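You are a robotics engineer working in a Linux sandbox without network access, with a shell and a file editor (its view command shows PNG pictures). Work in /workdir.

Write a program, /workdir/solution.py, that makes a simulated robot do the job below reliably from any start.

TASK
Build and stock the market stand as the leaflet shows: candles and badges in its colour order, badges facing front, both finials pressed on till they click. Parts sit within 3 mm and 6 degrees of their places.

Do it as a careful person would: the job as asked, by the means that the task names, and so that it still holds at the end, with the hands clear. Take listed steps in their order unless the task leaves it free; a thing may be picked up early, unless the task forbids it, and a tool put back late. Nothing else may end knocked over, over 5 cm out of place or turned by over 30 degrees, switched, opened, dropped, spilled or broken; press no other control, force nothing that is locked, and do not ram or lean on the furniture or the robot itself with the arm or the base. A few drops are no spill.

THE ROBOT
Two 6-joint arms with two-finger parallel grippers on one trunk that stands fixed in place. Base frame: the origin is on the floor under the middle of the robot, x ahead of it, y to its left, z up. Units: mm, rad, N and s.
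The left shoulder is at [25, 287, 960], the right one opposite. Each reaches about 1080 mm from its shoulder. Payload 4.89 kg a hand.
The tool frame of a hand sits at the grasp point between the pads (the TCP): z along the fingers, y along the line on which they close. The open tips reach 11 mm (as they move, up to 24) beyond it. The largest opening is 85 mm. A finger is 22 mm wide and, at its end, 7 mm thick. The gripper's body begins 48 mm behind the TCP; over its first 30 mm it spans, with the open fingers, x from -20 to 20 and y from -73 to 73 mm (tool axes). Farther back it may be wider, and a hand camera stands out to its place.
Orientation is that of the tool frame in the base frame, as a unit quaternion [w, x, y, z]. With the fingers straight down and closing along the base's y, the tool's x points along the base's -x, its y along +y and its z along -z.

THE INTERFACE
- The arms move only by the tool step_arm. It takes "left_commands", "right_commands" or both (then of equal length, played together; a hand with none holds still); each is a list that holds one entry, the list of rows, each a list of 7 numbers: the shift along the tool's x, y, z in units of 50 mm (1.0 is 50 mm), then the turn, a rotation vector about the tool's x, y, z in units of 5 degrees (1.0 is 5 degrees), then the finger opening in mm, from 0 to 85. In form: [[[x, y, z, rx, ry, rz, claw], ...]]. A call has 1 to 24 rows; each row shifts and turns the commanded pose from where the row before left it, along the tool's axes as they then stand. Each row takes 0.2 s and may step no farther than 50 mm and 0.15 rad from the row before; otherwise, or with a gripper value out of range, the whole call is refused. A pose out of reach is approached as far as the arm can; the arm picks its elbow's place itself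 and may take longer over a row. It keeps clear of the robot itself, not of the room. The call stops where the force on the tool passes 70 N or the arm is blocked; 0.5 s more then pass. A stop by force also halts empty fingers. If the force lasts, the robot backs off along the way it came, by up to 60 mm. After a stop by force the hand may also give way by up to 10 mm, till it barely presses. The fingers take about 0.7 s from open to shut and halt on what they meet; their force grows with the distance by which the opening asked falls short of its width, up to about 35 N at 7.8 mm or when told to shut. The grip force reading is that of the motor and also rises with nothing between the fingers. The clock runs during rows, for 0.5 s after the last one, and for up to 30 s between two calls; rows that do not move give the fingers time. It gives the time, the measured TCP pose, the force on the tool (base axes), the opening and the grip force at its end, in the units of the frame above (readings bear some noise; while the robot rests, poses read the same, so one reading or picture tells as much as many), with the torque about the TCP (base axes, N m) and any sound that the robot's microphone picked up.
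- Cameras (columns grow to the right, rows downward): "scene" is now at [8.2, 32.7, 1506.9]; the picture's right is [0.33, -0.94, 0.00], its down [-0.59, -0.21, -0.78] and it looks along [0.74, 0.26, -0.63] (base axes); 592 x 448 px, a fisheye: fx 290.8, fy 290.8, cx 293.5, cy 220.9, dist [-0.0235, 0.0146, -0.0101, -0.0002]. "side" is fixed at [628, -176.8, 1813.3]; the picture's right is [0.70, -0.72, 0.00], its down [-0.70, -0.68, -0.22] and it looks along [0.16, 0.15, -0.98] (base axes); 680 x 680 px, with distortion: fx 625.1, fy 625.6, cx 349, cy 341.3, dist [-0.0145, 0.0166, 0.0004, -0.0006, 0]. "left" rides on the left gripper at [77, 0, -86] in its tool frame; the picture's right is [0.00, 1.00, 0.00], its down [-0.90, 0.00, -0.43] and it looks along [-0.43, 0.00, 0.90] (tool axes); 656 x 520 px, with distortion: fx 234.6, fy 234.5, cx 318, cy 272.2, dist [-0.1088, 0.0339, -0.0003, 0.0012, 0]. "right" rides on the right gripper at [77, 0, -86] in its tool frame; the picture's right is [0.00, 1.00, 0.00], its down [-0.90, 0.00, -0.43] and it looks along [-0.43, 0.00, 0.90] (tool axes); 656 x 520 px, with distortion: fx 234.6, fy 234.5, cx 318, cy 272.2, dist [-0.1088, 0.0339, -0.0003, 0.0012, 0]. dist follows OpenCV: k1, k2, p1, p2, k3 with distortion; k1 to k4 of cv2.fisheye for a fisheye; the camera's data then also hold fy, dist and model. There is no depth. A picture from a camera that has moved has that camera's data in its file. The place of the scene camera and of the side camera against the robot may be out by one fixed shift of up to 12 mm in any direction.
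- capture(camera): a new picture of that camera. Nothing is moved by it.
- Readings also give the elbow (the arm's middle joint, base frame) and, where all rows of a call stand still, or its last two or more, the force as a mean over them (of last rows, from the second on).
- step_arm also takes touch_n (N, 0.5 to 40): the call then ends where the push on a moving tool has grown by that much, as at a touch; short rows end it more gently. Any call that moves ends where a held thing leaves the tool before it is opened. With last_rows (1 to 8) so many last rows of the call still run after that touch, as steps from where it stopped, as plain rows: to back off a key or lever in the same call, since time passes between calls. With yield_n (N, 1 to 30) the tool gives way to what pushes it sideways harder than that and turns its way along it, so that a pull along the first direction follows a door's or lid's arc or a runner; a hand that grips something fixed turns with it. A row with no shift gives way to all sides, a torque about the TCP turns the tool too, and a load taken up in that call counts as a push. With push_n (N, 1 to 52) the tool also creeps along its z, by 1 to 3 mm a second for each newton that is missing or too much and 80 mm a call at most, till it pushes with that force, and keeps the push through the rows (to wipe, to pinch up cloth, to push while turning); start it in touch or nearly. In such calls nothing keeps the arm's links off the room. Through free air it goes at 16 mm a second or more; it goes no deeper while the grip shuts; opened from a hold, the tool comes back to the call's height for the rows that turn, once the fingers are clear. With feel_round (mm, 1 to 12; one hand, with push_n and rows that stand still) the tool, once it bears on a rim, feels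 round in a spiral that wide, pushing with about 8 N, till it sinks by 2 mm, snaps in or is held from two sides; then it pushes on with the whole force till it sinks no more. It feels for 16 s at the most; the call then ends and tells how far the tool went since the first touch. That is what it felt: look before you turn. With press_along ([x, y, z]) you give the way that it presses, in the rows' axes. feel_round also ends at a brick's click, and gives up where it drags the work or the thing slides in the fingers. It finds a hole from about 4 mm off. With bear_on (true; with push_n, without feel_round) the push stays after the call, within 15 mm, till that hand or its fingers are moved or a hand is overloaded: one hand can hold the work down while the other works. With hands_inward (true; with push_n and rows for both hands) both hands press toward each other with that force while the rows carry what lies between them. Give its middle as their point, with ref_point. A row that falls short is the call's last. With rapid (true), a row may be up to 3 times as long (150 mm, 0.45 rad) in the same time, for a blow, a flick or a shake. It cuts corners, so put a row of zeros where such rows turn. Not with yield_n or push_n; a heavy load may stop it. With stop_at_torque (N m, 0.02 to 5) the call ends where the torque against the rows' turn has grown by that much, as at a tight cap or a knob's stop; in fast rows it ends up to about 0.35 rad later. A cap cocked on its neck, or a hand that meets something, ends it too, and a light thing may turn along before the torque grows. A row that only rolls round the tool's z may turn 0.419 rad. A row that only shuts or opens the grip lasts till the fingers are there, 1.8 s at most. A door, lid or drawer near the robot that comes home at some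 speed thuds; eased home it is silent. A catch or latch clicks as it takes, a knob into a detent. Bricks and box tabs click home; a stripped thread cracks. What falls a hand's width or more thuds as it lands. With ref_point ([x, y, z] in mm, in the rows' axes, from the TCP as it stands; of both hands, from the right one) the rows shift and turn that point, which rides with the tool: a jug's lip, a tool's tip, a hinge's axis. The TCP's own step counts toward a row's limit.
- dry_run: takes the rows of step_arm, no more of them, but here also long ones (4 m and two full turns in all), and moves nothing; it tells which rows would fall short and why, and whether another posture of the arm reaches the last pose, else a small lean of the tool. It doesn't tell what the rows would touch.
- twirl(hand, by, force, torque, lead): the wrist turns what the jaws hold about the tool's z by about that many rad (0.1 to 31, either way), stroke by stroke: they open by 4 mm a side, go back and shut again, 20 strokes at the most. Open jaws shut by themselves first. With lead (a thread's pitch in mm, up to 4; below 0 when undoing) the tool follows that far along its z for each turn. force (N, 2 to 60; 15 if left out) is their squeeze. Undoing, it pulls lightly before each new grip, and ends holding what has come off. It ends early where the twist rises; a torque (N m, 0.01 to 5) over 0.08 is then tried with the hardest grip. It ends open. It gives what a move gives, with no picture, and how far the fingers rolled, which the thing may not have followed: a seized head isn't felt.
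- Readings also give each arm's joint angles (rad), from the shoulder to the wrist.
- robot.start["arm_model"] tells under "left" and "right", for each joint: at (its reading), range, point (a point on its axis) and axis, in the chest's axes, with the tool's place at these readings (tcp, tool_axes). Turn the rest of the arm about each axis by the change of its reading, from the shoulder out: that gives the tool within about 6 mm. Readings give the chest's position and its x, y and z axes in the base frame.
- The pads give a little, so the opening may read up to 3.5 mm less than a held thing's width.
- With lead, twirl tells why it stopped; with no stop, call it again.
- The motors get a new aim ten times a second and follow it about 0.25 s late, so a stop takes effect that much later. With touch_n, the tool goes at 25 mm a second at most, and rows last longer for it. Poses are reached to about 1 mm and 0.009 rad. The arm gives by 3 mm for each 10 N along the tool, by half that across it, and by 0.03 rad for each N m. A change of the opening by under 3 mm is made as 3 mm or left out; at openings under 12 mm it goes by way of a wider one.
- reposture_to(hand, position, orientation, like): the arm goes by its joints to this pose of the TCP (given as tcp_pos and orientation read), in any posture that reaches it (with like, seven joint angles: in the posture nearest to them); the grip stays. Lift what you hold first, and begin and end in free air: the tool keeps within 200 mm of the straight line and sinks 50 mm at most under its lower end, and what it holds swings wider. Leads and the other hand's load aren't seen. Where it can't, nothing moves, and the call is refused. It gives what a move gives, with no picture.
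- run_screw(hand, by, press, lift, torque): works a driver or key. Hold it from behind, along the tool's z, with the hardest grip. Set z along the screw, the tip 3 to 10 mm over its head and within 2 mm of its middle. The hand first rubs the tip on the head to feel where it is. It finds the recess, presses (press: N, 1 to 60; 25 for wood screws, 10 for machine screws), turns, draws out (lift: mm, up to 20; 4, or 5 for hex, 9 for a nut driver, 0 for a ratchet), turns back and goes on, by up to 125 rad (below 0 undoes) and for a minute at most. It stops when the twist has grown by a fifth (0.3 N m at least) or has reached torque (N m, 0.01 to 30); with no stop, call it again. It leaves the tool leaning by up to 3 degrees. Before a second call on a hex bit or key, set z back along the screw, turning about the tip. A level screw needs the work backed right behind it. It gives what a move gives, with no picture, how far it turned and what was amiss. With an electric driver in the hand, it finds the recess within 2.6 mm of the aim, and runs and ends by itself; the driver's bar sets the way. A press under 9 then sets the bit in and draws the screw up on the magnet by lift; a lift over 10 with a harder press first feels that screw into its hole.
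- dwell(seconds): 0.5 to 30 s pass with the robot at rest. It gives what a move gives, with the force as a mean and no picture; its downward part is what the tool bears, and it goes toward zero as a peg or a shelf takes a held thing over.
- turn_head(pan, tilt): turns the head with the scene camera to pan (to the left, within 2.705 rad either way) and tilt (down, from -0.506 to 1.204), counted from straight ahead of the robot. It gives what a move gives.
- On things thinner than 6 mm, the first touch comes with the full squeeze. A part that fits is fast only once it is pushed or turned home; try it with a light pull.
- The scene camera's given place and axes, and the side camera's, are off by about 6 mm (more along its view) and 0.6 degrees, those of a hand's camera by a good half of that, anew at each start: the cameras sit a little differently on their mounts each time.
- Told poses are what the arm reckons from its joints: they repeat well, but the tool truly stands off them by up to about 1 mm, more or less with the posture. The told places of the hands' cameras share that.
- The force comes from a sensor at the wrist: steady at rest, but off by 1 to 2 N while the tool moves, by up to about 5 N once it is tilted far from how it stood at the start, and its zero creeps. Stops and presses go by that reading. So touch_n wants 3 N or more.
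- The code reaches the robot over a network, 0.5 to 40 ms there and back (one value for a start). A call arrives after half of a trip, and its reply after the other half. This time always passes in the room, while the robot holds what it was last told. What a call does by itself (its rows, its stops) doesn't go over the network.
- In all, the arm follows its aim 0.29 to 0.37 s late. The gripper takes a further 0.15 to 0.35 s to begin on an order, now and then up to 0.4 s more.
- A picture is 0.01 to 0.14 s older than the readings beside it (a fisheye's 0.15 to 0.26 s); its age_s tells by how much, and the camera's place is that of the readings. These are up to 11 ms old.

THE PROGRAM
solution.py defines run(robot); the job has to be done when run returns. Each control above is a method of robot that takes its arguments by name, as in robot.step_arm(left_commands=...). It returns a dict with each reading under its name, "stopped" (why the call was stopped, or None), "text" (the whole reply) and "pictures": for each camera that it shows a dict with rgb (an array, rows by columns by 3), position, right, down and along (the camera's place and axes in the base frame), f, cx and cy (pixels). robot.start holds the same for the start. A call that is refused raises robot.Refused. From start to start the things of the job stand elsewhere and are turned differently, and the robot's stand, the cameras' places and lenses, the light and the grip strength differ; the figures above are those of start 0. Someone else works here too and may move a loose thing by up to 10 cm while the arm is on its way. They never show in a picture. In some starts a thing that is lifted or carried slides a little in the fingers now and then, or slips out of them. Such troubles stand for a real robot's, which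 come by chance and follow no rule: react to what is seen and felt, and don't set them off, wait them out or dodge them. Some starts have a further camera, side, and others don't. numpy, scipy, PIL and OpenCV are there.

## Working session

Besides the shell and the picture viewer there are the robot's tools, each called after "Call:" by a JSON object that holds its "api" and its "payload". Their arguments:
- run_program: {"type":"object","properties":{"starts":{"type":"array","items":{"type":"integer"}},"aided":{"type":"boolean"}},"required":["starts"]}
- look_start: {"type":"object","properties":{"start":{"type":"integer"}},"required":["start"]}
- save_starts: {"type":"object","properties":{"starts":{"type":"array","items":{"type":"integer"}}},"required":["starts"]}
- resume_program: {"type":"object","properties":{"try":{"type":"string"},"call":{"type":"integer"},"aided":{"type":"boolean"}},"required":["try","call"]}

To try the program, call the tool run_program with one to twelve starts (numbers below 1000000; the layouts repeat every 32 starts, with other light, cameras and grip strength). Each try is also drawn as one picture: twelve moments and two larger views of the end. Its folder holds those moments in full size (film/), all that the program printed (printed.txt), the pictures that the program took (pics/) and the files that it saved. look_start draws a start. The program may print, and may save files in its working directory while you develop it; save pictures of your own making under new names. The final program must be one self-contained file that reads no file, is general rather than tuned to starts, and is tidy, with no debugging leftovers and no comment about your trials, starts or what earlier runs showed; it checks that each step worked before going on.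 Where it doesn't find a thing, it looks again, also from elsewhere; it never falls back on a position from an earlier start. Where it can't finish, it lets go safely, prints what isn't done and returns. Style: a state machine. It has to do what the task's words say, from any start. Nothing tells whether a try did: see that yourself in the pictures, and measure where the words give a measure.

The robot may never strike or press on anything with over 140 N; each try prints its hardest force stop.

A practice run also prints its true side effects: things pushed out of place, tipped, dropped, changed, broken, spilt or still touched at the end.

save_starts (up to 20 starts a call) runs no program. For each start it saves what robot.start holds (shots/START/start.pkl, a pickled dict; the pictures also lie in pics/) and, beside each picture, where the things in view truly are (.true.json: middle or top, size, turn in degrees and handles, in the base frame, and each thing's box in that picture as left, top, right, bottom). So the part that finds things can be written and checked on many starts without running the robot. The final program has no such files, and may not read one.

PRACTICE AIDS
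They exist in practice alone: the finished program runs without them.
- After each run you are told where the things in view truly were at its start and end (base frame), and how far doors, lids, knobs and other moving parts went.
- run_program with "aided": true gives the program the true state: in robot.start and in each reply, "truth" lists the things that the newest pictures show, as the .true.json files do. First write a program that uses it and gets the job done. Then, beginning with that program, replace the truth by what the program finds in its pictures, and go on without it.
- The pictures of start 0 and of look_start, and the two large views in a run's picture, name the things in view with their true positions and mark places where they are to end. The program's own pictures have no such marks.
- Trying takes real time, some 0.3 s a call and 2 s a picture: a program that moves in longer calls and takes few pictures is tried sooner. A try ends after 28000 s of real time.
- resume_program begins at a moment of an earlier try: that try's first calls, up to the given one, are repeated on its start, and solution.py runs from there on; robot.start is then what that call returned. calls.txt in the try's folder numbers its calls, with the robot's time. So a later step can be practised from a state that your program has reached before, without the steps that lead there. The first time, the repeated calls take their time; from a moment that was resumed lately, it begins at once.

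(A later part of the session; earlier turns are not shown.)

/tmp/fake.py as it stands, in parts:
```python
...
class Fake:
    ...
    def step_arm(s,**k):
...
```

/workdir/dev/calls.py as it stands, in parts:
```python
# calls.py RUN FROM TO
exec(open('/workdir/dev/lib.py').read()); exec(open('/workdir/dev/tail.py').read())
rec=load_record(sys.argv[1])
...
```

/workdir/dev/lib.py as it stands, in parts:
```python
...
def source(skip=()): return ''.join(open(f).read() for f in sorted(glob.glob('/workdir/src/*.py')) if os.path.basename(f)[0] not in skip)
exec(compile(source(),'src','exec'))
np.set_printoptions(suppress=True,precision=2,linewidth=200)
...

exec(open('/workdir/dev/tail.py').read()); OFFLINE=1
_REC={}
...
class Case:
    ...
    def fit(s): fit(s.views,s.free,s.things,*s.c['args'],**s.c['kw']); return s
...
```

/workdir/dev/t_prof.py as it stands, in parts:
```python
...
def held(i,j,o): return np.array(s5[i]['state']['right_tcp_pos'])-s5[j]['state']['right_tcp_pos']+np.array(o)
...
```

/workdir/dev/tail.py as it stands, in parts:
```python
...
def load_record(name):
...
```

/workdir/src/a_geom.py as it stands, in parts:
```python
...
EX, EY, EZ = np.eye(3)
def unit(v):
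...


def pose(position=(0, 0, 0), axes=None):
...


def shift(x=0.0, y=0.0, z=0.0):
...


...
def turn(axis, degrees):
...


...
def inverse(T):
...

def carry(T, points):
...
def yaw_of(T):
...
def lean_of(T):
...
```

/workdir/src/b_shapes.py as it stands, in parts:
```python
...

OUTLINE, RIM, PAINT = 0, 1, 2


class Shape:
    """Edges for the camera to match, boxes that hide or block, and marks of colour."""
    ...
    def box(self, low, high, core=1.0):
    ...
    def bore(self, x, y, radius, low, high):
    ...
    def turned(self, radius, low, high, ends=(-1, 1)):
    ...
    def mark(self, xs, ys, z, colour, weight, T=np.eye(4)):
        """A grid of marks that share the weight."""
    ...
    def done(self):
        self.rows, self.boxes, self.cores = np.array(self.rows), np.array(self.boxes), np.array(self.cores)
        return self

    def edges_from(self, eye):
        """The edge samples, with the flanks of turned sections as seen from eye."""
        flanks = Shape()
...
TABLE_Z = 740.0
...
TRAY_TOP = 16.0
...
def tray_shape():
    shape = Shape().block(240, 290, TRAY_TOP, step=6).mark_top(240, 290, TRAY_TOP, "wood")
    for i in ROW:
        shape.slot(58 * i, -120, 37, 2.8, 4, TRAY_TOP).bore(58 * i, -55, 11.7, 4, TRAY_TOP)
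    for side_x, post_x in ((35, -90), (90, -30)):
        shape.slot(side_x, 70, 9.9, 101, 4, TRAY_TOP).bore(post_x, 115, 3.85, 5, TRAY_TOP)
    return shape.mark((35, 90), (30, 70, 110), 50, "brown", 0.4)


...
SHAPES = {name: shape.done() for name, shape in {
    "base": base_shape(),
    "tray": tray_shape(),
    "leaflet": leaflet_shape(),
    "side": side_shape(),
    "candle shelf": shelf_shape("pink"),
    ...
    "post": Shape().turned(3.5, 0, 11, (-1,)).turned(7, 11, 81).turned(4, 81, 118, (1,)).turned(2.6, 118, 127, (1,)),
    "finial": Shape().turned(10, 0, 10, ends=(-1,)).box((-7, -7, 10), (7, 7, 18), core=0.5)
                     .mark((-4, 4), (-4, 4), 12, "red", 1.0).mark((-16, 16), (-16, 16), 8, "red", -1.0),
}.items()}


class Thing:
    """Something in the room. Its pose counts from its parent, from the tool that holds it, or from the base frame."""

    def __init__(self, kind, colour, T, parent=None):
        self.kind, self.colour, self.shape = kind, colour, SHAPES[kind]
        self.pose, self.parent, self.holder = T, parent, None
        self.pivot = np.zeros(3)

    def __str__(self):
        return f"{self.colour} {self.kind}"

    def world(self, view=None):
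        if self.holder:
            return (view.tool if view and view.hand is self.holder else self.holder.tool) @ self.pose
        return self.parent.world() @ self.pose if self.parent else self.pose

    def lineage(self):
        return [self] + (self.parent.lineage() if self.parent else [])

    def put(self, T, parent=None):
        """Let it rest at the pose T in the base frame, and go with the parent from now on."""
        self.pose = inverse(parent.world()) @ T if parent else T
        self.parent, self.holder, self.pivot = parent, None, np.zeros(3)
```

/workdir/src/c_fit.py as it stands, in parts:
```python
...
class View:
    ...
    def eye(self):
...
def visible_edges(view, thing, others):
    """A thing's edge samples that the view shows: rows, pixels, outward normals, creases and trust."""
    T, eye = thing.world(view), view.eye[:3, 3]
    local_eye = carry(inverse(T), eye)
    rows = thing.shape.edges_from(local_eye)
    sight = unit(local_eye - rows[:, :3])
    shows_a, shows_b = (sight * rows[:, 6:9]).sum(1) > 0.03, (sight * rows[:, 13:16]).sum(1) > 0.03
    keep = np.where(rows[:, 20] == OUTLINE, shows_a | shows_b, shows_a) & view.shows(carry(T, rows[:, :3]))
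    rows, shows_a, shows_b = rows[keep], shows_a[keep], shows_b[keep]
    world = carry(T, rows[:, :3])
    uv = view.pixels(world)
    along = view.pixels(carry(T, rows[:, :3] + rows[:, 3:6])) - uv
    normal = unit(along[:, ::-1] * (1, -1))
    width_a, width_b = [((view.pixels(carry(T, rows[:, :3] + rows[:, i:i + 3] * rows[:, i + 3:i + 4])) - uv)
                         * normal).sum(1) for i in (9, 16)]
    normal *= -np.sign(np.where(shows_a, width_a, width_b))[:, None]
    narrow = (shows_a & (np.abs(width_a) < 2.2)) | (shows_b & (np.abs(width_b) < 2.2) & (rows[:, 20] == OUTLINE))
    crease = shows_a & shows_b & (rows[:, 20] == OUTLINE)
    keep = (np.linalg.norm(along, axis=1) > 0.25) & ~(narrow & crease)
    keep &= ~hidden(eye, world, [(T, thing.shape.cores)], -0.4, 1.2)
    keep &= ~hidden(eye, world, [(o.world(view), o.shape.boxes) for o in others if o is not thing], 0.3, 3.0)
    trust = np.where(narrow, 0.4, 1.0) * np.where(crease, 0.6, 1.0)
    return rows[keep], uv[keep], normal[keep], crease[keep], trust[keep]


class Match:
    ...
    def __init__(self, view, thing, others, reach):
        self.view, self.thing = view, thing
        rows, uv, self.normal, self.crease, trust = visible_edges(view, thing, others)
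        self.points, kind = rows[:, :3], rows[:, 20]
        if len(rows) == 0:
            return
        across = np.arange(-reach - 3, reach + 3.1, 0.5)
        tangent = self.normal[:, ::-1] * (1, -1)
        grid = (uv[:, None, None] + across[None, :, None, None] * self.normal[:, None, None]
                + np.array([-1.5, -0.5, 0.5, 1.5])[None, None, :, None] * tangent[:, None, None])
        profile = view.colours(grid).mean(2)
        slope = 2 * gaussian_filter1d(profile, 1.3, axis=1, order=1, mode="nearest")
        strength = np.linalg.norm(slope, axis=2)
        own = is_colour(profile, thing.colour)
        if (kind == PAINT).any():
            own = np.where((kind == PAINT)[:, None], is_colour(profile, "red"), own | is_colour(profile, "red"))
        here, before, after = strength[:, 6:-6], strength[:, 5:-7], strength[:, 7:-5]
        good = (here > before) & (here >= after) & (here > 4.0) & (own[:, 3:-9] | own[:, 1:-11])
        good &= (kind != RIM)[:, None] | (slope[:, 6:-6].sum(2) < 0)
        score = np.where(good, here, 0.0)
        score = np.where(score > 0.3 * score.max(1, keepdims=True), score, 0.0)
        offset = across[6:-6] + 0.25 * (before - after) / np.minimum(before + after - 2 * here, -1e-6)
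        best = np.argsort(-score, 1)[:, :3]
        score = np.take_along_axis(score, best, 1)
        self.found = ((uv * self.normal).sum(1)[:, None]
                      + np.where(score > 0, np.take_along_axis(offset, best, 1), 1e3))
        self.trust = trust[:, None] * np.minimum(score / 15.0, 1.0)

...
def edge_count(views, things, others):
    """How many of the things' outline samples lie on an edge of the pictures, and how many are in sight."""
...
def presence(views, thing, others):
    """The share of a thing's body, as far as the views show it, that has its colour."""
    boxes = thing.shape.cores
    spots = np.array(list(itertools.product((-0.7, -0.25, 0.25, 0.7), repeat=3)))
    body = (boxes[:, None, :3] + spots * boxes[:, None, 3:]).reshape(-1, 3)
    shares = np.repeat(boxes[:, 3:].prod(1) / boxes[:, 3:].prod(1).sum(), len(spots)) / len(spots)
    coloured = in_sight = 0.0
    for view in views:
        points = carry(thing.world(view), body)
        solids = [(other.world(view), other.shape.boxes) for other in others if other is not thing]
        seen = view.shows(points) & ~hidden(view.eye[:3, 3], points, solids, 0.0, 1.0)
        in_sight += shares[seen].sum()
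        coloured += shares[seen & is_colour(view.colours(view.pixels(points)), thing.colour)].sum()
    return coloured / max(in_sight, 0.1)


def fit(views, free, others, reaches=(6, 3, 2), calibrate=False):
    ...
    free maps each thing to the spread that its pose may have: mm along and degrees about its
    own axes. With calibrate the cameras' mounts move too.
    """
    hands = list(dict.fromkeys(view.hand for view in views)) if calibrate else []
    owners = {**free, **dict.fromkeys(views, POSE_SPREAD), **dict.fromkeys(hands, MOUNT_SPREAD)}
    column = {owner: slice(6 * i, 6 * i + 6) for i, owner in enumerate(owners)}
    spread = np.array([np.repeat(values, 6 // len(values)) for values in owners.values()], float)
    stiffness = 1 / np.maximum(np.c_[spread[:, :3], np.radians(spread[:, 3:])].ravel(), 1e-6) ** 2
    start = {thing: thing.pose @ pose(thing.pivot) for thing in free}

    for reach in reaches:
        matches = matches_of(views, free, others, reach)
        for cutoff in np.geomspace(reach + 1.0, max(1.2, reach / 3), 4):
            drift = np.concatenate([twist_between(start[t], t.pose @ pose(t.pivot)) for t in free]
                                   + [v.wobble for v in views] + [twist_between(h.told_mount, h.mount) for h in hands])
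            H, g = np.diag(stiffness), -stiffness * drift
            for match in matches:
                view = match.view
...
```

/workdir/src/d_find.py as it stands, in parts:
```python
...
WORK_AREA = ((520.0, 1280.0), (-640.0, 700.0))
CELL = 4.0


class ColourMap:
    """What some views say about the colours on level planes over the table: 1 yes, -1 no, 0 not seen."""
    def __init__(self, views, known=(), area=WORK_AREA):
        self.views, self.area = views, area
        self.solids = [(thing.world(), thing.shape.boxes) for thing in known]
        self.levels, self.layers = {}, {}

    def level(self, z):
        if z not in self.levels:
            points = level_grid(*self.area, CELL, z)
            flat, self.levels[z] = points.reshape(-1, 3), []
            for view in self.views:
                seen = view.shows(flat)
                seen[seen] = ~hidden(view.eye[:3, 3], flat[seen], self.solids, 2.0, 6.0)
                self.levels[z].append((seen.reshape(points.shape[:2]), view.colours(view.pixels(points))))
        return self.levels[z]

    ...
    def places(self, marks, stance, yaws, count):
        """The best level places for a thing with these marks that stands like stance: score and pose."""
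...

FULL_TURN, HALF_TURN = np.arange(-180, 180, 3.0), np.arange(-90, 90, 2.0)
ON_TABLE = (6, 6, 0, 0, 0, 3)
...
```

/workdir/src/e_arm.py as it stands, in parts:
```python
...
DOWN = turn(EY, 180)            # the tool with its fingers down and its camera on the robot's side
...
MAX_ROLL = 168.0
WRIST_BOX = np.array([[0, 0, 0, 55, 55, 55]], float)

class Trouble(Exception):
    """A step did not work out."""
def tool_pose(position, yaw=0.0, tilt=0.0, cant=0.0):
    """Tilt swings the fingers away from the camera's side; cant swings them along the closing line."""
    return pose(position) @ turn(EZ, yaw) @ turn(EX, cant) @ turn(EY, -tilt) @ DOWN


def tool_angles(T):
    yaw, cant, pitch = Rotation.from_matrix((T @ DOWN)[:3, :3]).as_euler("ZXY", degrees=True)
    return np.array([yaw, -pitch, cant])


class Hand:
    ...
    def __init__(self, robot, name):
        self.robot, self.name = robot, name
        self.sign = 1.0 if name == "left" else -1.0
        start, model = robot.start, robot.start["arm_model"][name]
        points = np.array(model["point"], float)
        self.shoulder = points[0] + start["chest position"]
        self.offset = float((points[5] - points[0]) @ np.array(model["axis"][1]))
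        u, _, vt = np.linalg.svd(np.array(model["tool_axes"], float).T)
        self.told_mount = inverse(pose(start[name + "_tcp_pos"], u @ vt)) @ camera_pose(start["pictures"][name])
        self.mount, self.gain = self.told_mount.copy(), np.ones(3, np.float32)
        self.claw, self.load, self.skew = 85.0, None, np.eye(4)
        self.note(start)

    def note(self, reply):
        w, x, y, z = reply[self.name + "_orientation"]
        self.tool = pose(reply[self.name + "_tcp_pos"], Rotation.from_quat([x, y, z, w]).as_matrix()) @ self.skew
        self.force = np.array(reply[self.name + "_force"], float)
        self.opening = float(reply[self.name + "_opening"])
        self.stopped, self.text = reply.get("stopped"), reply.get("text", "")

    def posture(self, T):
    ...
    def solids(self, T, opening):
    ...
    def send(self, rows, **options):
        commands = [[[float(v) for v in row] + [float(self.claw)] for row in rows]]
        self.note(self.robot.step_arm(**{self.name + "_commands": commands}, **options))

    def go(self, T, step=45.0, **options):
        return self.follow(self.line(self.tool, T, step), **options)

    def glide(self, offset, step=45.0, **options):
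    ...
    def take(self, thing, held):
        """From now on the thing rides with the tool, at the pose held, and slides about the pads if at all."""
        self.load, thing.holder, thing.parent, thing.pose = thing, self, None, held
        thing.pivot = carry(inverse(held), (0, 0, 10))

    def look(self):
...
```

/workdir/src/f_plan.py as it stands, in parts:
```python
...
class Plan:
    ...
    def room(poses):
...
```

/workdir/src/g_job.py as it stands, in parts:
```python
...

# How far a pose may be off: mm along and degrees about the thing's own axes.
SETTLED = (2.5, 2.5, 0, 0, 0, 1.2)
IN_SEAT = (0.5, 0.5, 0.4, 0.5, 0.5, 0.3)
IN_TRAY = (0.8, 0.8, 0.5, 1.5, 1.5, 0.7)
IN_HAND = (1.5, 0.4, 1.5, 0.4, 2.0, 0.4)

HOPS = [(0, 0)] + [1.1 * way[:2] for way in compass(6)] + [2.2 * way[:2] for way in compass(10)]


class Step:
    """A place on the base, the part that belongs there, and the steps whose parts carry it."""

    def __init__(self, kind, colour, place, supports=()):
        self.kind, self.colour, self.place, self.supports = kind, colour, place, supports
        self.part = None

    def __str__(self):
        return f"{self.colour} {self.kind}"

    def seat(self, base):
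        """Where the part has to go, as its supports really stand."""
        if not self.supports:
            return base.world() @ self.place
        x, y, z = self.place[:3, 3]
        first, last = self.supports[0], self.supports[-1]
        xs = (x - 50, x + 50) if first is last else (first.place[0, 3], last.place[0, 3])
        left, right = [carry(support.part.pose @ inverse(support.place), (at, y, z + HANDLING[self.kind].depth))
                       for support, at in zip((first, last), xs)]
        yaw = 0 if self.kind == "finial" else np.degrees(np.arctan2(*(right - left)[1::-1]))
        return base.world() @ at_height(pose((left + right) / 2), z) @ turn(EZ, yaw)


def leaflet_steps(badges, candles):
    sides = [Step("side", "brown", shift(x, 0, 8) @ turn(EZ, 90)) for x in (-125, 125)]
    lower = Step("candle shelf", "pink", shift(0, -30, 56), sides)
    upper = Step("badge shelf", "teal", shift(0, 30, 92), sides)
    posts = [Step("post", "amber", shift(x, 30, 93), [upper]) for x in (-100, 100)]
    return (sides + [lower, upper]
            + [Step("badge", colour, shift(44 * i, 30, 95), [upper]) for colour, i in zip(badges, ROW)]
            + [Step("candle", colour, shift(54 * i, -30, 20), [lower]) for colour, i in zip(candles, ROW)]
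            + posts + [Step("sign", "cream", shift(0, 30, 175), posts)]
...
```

View /workdir/v/a.png

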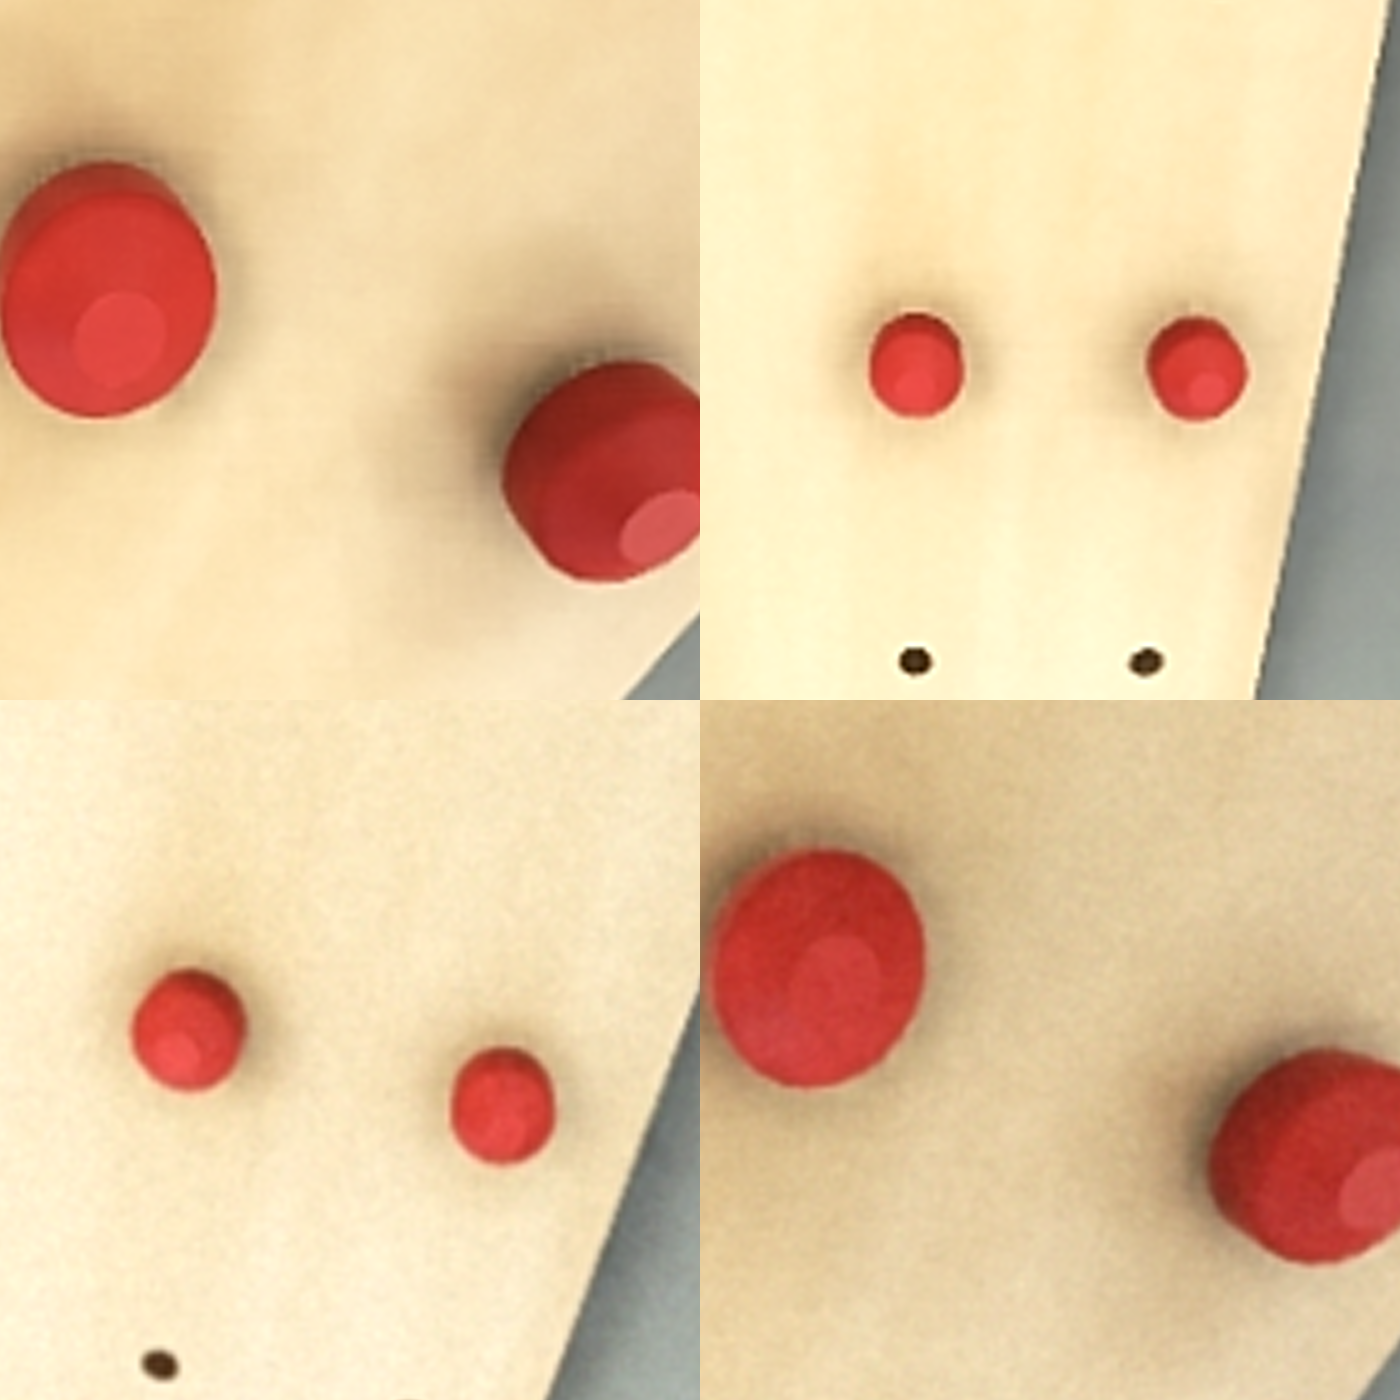

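```bash
cd /workdir && cp -r src /tmp/src_009 && python - <<'E'
import re
def sub(f,a,b,n=1):
    s=open(f).read(); assert s.count(a)>=1,(f,a); open(f,'w').write(s.replace(a,b) if n==0 else s.replace(a,b,n))
f='src/b_shapes.py'
sub(f,'''    "finial": Shape().turned(10, 0, 10, ends=(-1,)).box((-7, -7, 10), (7, 7, 18), core=0.5)
                     .mark((-4, 4), (-4, 4), 12, "red", 1.0).mark((-16, 16), (-16, 16), 8, "red", -1.0),
''','''    "finial": Shape().turned(10, 3, 13).turned(4, 19.4, 19.5, (1,)).box((-7, -7, 0), (7, 7, 19), core=0.3)
                     .mark((-4, 4), (-4, 4), 12, "red", 1.0).mark((-16, 16), (-16, 16), 8, "red", -1.0),
''')
sub(f,'bore(post_x, 115, 3.85, 5, TRAY_TOP)','bore(post_x, 115, 4.2, 5, TRAY_TOP)')
s=open(f).read(); i=s.index('class Thing:')
s=s[:i]+'''# How far a pose may be off: mm along and degrees about the thing's own axes.
SETTLED = (2.5, 2.5, 0, 0, 0, 1.2)
ON_TABLE = (8, 8, 0, 0, 0, 4)
LEANING = (8, 8, 0.3, 0.3, 0.05, 4)
ON_RACK = (8, 8, 6, 1, 6, 3)
ANYHOW = (3, 3, 3, 4, 4, 4)
IN_SEAT = (0.4, 0.4, 0.3, 0.4, 0.3, 0.2)
WOBBLY = (0.4, 0.4, 0.4, 2.5, 0.7, 0.8)


class Thing:
    """Something in the room.

    Its pose counts from its parent, from the tool that holds it, or from the base frame. What sits
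    in a seat or in the fingers has a home there, from which it strays only by its play.
    """

    def __init__(self, kind, colour, T, play=SETTLED):
        self.kind, self.colour, self.shape = kind, colour, SHAPES[kind]
        self.lay(T, play)

    def __str__(self):
        return f"{self.colour} {self.kind}"

    def world(self, view=None):
        if self.holder:
            return (view.tool if view and view.hand is self.holder else self.holder.tool) @ self.pose
        return self.parent.world() @ self.pose if self.parent else self.pose

    def solid(self, view=None):
        return self.world(view), self.shape.boxes

    def middle(self):
        return carry(self.world(), self.shape.middle)

    def lineage(self):
        return [self] + (self.parent.lineage() if self.parent else [])

    def lay(self, T, play=ANYHOW):
        """Let it lie by itself at the pose T."""
        self.pose, self.play, self.pivot = T, play, self.shape.middle
        self.parent = self.holder = self.home = None

    def seat(self, T, parent):
        """Let it sit at the pose T, and go with the parent from now on."""
        self.lay(inverse(parent.world()) @ T, WOBBLY if self.kind == "badge" else IN_SEAT)
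        self.parent, self.home, self.pivot = parent, self.pose, np.zeros(3)


'''
open(f,'w').write(s)
sub(f,'''np.array(self.boxes), np.array(self.cores)
        return self
''','''np.array(self.boxes), np.array(self.cores)
        self.corners = (self.boxes[:, None, :3] + CORNERS * self.boxes[:, None, 3:]).reshape(-1, 3)
        self.middle = (self.corners.min(0) + self.corners.max(0)) / 2
        return self
''')
sub(f,'OUTLINE, RIM, PAINT = 0, 1, 2\n','OUTLINE, RIM, PAINT = 0, 1, 2\nCORNERS = np.array(list(itertools.product((-1, 1), repeat=3)))\n')

f='src/c_fit.py'
sub(f,"[(o.world(view), o.shape.boxes) for o in others if o is not thing]","[other.solid(view) for other in others if other is not thing]")
sub(f,"[(other.world(view), other.shape.boxes) for other in others if other is not thing]","[other.solid(view) for other in others if other is not thing]")
sub(f,'''        good = (here > before) & (here >= after) & (here > 4.0) & (own[:, 3:-9] | own[:, 1:-11])
        good &= (kind != RIM)[:, None] | (slope[:, 6:-6].sum(2) < 0)
        score = np.where(good, here, 0.0)
''','''        good = (here > before) & (here >= after) & (here > 4.0)
        good &= (kind != RIM)[:, None] | (slope[:, 6:-6].sum(2) < 0)
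        # Light thrown up by a shelf tints what is held over it, so its colour counts for less.
        score = good * here * np.where(own[:, 3:-9] | own[:, 1:-11], 1.0, 0.25 if thing.holder else 0.0)
''')
sub(f,"    start = {thing: thing.pose @ pose(thing.pivot) for thing in free}\n","    start = {thing: (thing.pose if thing.home is None else thing.home) @ pose(thing.pivot) for thing in free}\n")
s=open(f).read().rstrip('\n')+'''


def merit(views, things, others):
    found, in_sight = edge_count(views, things, others)
    return found - 0.5 * (in_sight - found)


def refit(views, lead, starts, spread, others, reaches):
    """Fit a thing, with what it carries, from other starting poses; it takes the best if that is clearly better."""
    group = [thing for thing in others if lead in thing.lineage()]
    free = {**{thing: thing.play for thing in group}, lead: spread}

    def state():
        return [thing.pose for thing in group], [view.wobble for view in views], lead.home

    def restore(poses, wobbles, home):
        lead.home = home
        for thing, T in zip(group, poses):
            thing.pose = T
        for view, wobble in zip(views, wobbles):
            view.wobble = wobble

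    first = best = state()
    most = merit(views, group, others)
    most += 4 + 0.1 * abs(most)
    for start in starts:
        restore(first[0], [np.zeros(6)] * len(views), None)
        lead.pose = start
        fit(views, free, others, reaches)
        lead.home = None if first[2] is None else lead.pose
        score = merit(views, group, others)
        if score > most:
            best, most = state(), score
    restore(*best)
    return best is not first


'''
open(f,'w').write(s)

f='src/d_find.py'
sub(f,'''        self.views, self.area = views, area
        self.solids = [(thing.world(), thing.shape.boxes) for thing in known]
''','''        self.views, self.area = views, area
        self.solids = {view: [thing.solid(view) for thing in known] for view in views}
''')
sub(f,"flat[seen], self.solids, 2.0, 6.0)","flat[seen], self.solids[view], 2.0, 6.0)")
s=open(f).read(); i=s.index('FULL_TURN, HALF_TURN')
s=s[:i].rstrip('\n')+'''


def around(point, reach):
    return (point[0] - reach, point[0] + reach), (point[1] - reach, point[1] + reach)


def seek_moved(views, root, things):
    """Fit the base or the tray, with what it carries, from the likeliest places near where it was."""
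    group = [thing for thing in things if root in thing.lineage()]
    marks = [(carry(inverse(root.pose) @ thing.world(), point), colour, weight)
             for thing in group for point, colour, weight in thing.shape.marks]
    others = [thing for thing in things if thing not in group]
    colours = ColourMap(views, others, around(root.pose[:2, 3], 330))
    found = colours.places(marks, shift(z=TABLE_Z), yaw_of(root.pose) + np.arange(-60, 61, 2.0), 5)
    refit(views, root, [T for _, T in found], ON_TABLE, things, (12, 8, 4, 2))


'''
open(f,'w').write(s)
sub(f,"CELL = 4.0\n","CELL = 4.0\nFULL_TURN, HALF_TURN = np.arange(-180, 180, 3.0), np.arange(-90, 90, 2.0)\n")

f='src/e_arm.py'
sub(f,'''    return pose(position) @ turn(EZ, yaw) @ turn(EX, cant) @ turn(EY, -tilt) @ DOWN


def tool_angles(T):
    yaw, cant, pitch = Rotation.from_matrix((T @ DOWN)[:3, :3]).as_euler("ZXY", degrees=True)
    return np.array([yaw, -pitch, cant])
''','''    return pose(position) @ turn(EZ, yaw) @ turn((cant, -tilt, 0), 1) @ DOWN


def tool_angles(T):
    upright = T @ DOWN
    swing = unit(np.cross(EZ, upright[:3, 2])) * lean_of(upright)
    yaw = yaw_of(turn(swing, -1) @ upright)
    cant, pitch, _ = carry(turn(EZ, -yaw), swing)
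    return np.array([yaw, -pitch, cant])


def way_out(T):
    """The way along which the open fingers leave a part at the tool pose T: as nearly up as may be."""
    up = EZ - T[2, 1] * T[:3, 1]
    return unit(up) if np.linalg.norm(up) > 0.7 else -T[:3, 2]
''')
sub(f,'''        self.claw, self.load, self.skew = 85.0, None, np.eye(4)
''','''        self.claw, self.load, self.skew, self.sounds = 85.0, None, np.eye(4), ""
''')
sub(f,'''        self.stopped, self.text = reply.get("stopped"), reply.get("text", "")
''','''        self.stopped = reply.get("stopped")
        self.sounds += str(reply.get("heard", ""))
''')
sub(f,'''        self.note(self.robot.step_arm(**{self.name + "_commands": commands}, **options))
''','''        self.note(self.robot.step_arm(**{self.name + "_commands": commands}, **options))
        if self.load and self.opening < 1.0:
            self.let_go()
            raise Trouble("the part slipped out of the fingers")
''')
sub(f,'''        self.load, thing.holder, thing.parent, thing.pose = thing, self, None, held
        thing.pivot = carry(inverse(held), (0, 0, 10))
''','''        closing = np.abs(held[1, :3])
        thing.lay(held, np.r_[1.5 - 1.1 * closing, 0.4 + 1.6 * closing])
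        self.load, thing.holder, thing.home = thing, self, held
        thing.pivot = carry(inverse(held), PAD_MIDDLE)

    def let_go(self):
        self.load.lay(self.load.world())
        self.load = None
''')
sub(f,"WRIST_BOX = ","PAD_MIDDLE = np.array([0, 0, 12.0])\nWRIST_BOX = ")
E
python - <<'E'
exec(open('/workdir/dev/lib.py').read().split("exec(open('/workdir/dev/tail")[0].replace("source()","source('g')")); exec(open('/workdir/dev/tail.py').read())
rec=load_record('009_start0'); print(repr(rec[516].get('heard')), repr(rec[515].get('heard')), [k for k in rec[516]]); print(rec[479]['text'])
print(tool_angles(tool_pose((0,0,0),130,80,-30)),tool_angles(tool_pose((0,0,0),-30,0,0)),tool_angles(tool_pose((0,0,0),-30,0,90)))
E
```

```text
'snap' None ['stopped', 'text', 't', 'left_tcp_pos', 'left_orientation', 'left_force', 'left_torque', 'left_opening', 'left_grip_force', 'left_joint angles', 'left_elbow', 'right_tcp_pos', 'right_orientation', 'right_force', 'right_torque', 'right_opening', 'right_grip_force', 'right_joint angles', 'right_elbow', "right joints allow a turn about the tool's z of", 'chest position', 'chest axes', 'head pan, tilt', 'heard', 'pictures', 'call', 'args']
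t: 652.8
left_tcp_pos: [470.6, 460.0, 1049.7]
left_orientation: [-0.002, 0.001, 1.0, -0.002]
left_force: [0.6, -0.2, 0.0]
left_torque: [0.02, 0.1, -0.02]
left_opening: 24.8
left_grip_force: 0.0
left_joint angles: [-0.429, -0.218, 0.0, 2.002, 1.778, 1.569, -0.429]
left_elbow: [-21.0, 375.1, 1374.8]
right_tcp_pos: [716.8, -117.7, 988.3]
right_orientation: [0.052, -0.68, 0.73, 0.046]
right_force: [0.5, 0.3, 2.2]
right_torque: [-0.11, 0.06, 0.04]
right_opening: 20.0
right_grip_force: 34.9
right_joint angles: [0.199, 0.532, 0.0, 1.302, 1.874, 1.436, -1.299]
right_elbow: [270.0, -370.1, 1326.0]
right joints allow a turn about the tool's z of: [4.363, -1.745]
chest position: [-0.1, 0.1, 959.9]
chest axes: [[1.0, 0.0, 0.0001], [0.0, 1.0, 0.0], [-0.0001, 0.0, 1.0]]
head pan, tilt: [0.333, 0.677]
stopped in row 7 (right hand): the force on the tool changed by as much as was asked; the commanded pose now lies on the row's line, as far along as the tool got
[130.  80. -30.] [-30.  -0.   0.] [-30.   0.  90.]
```

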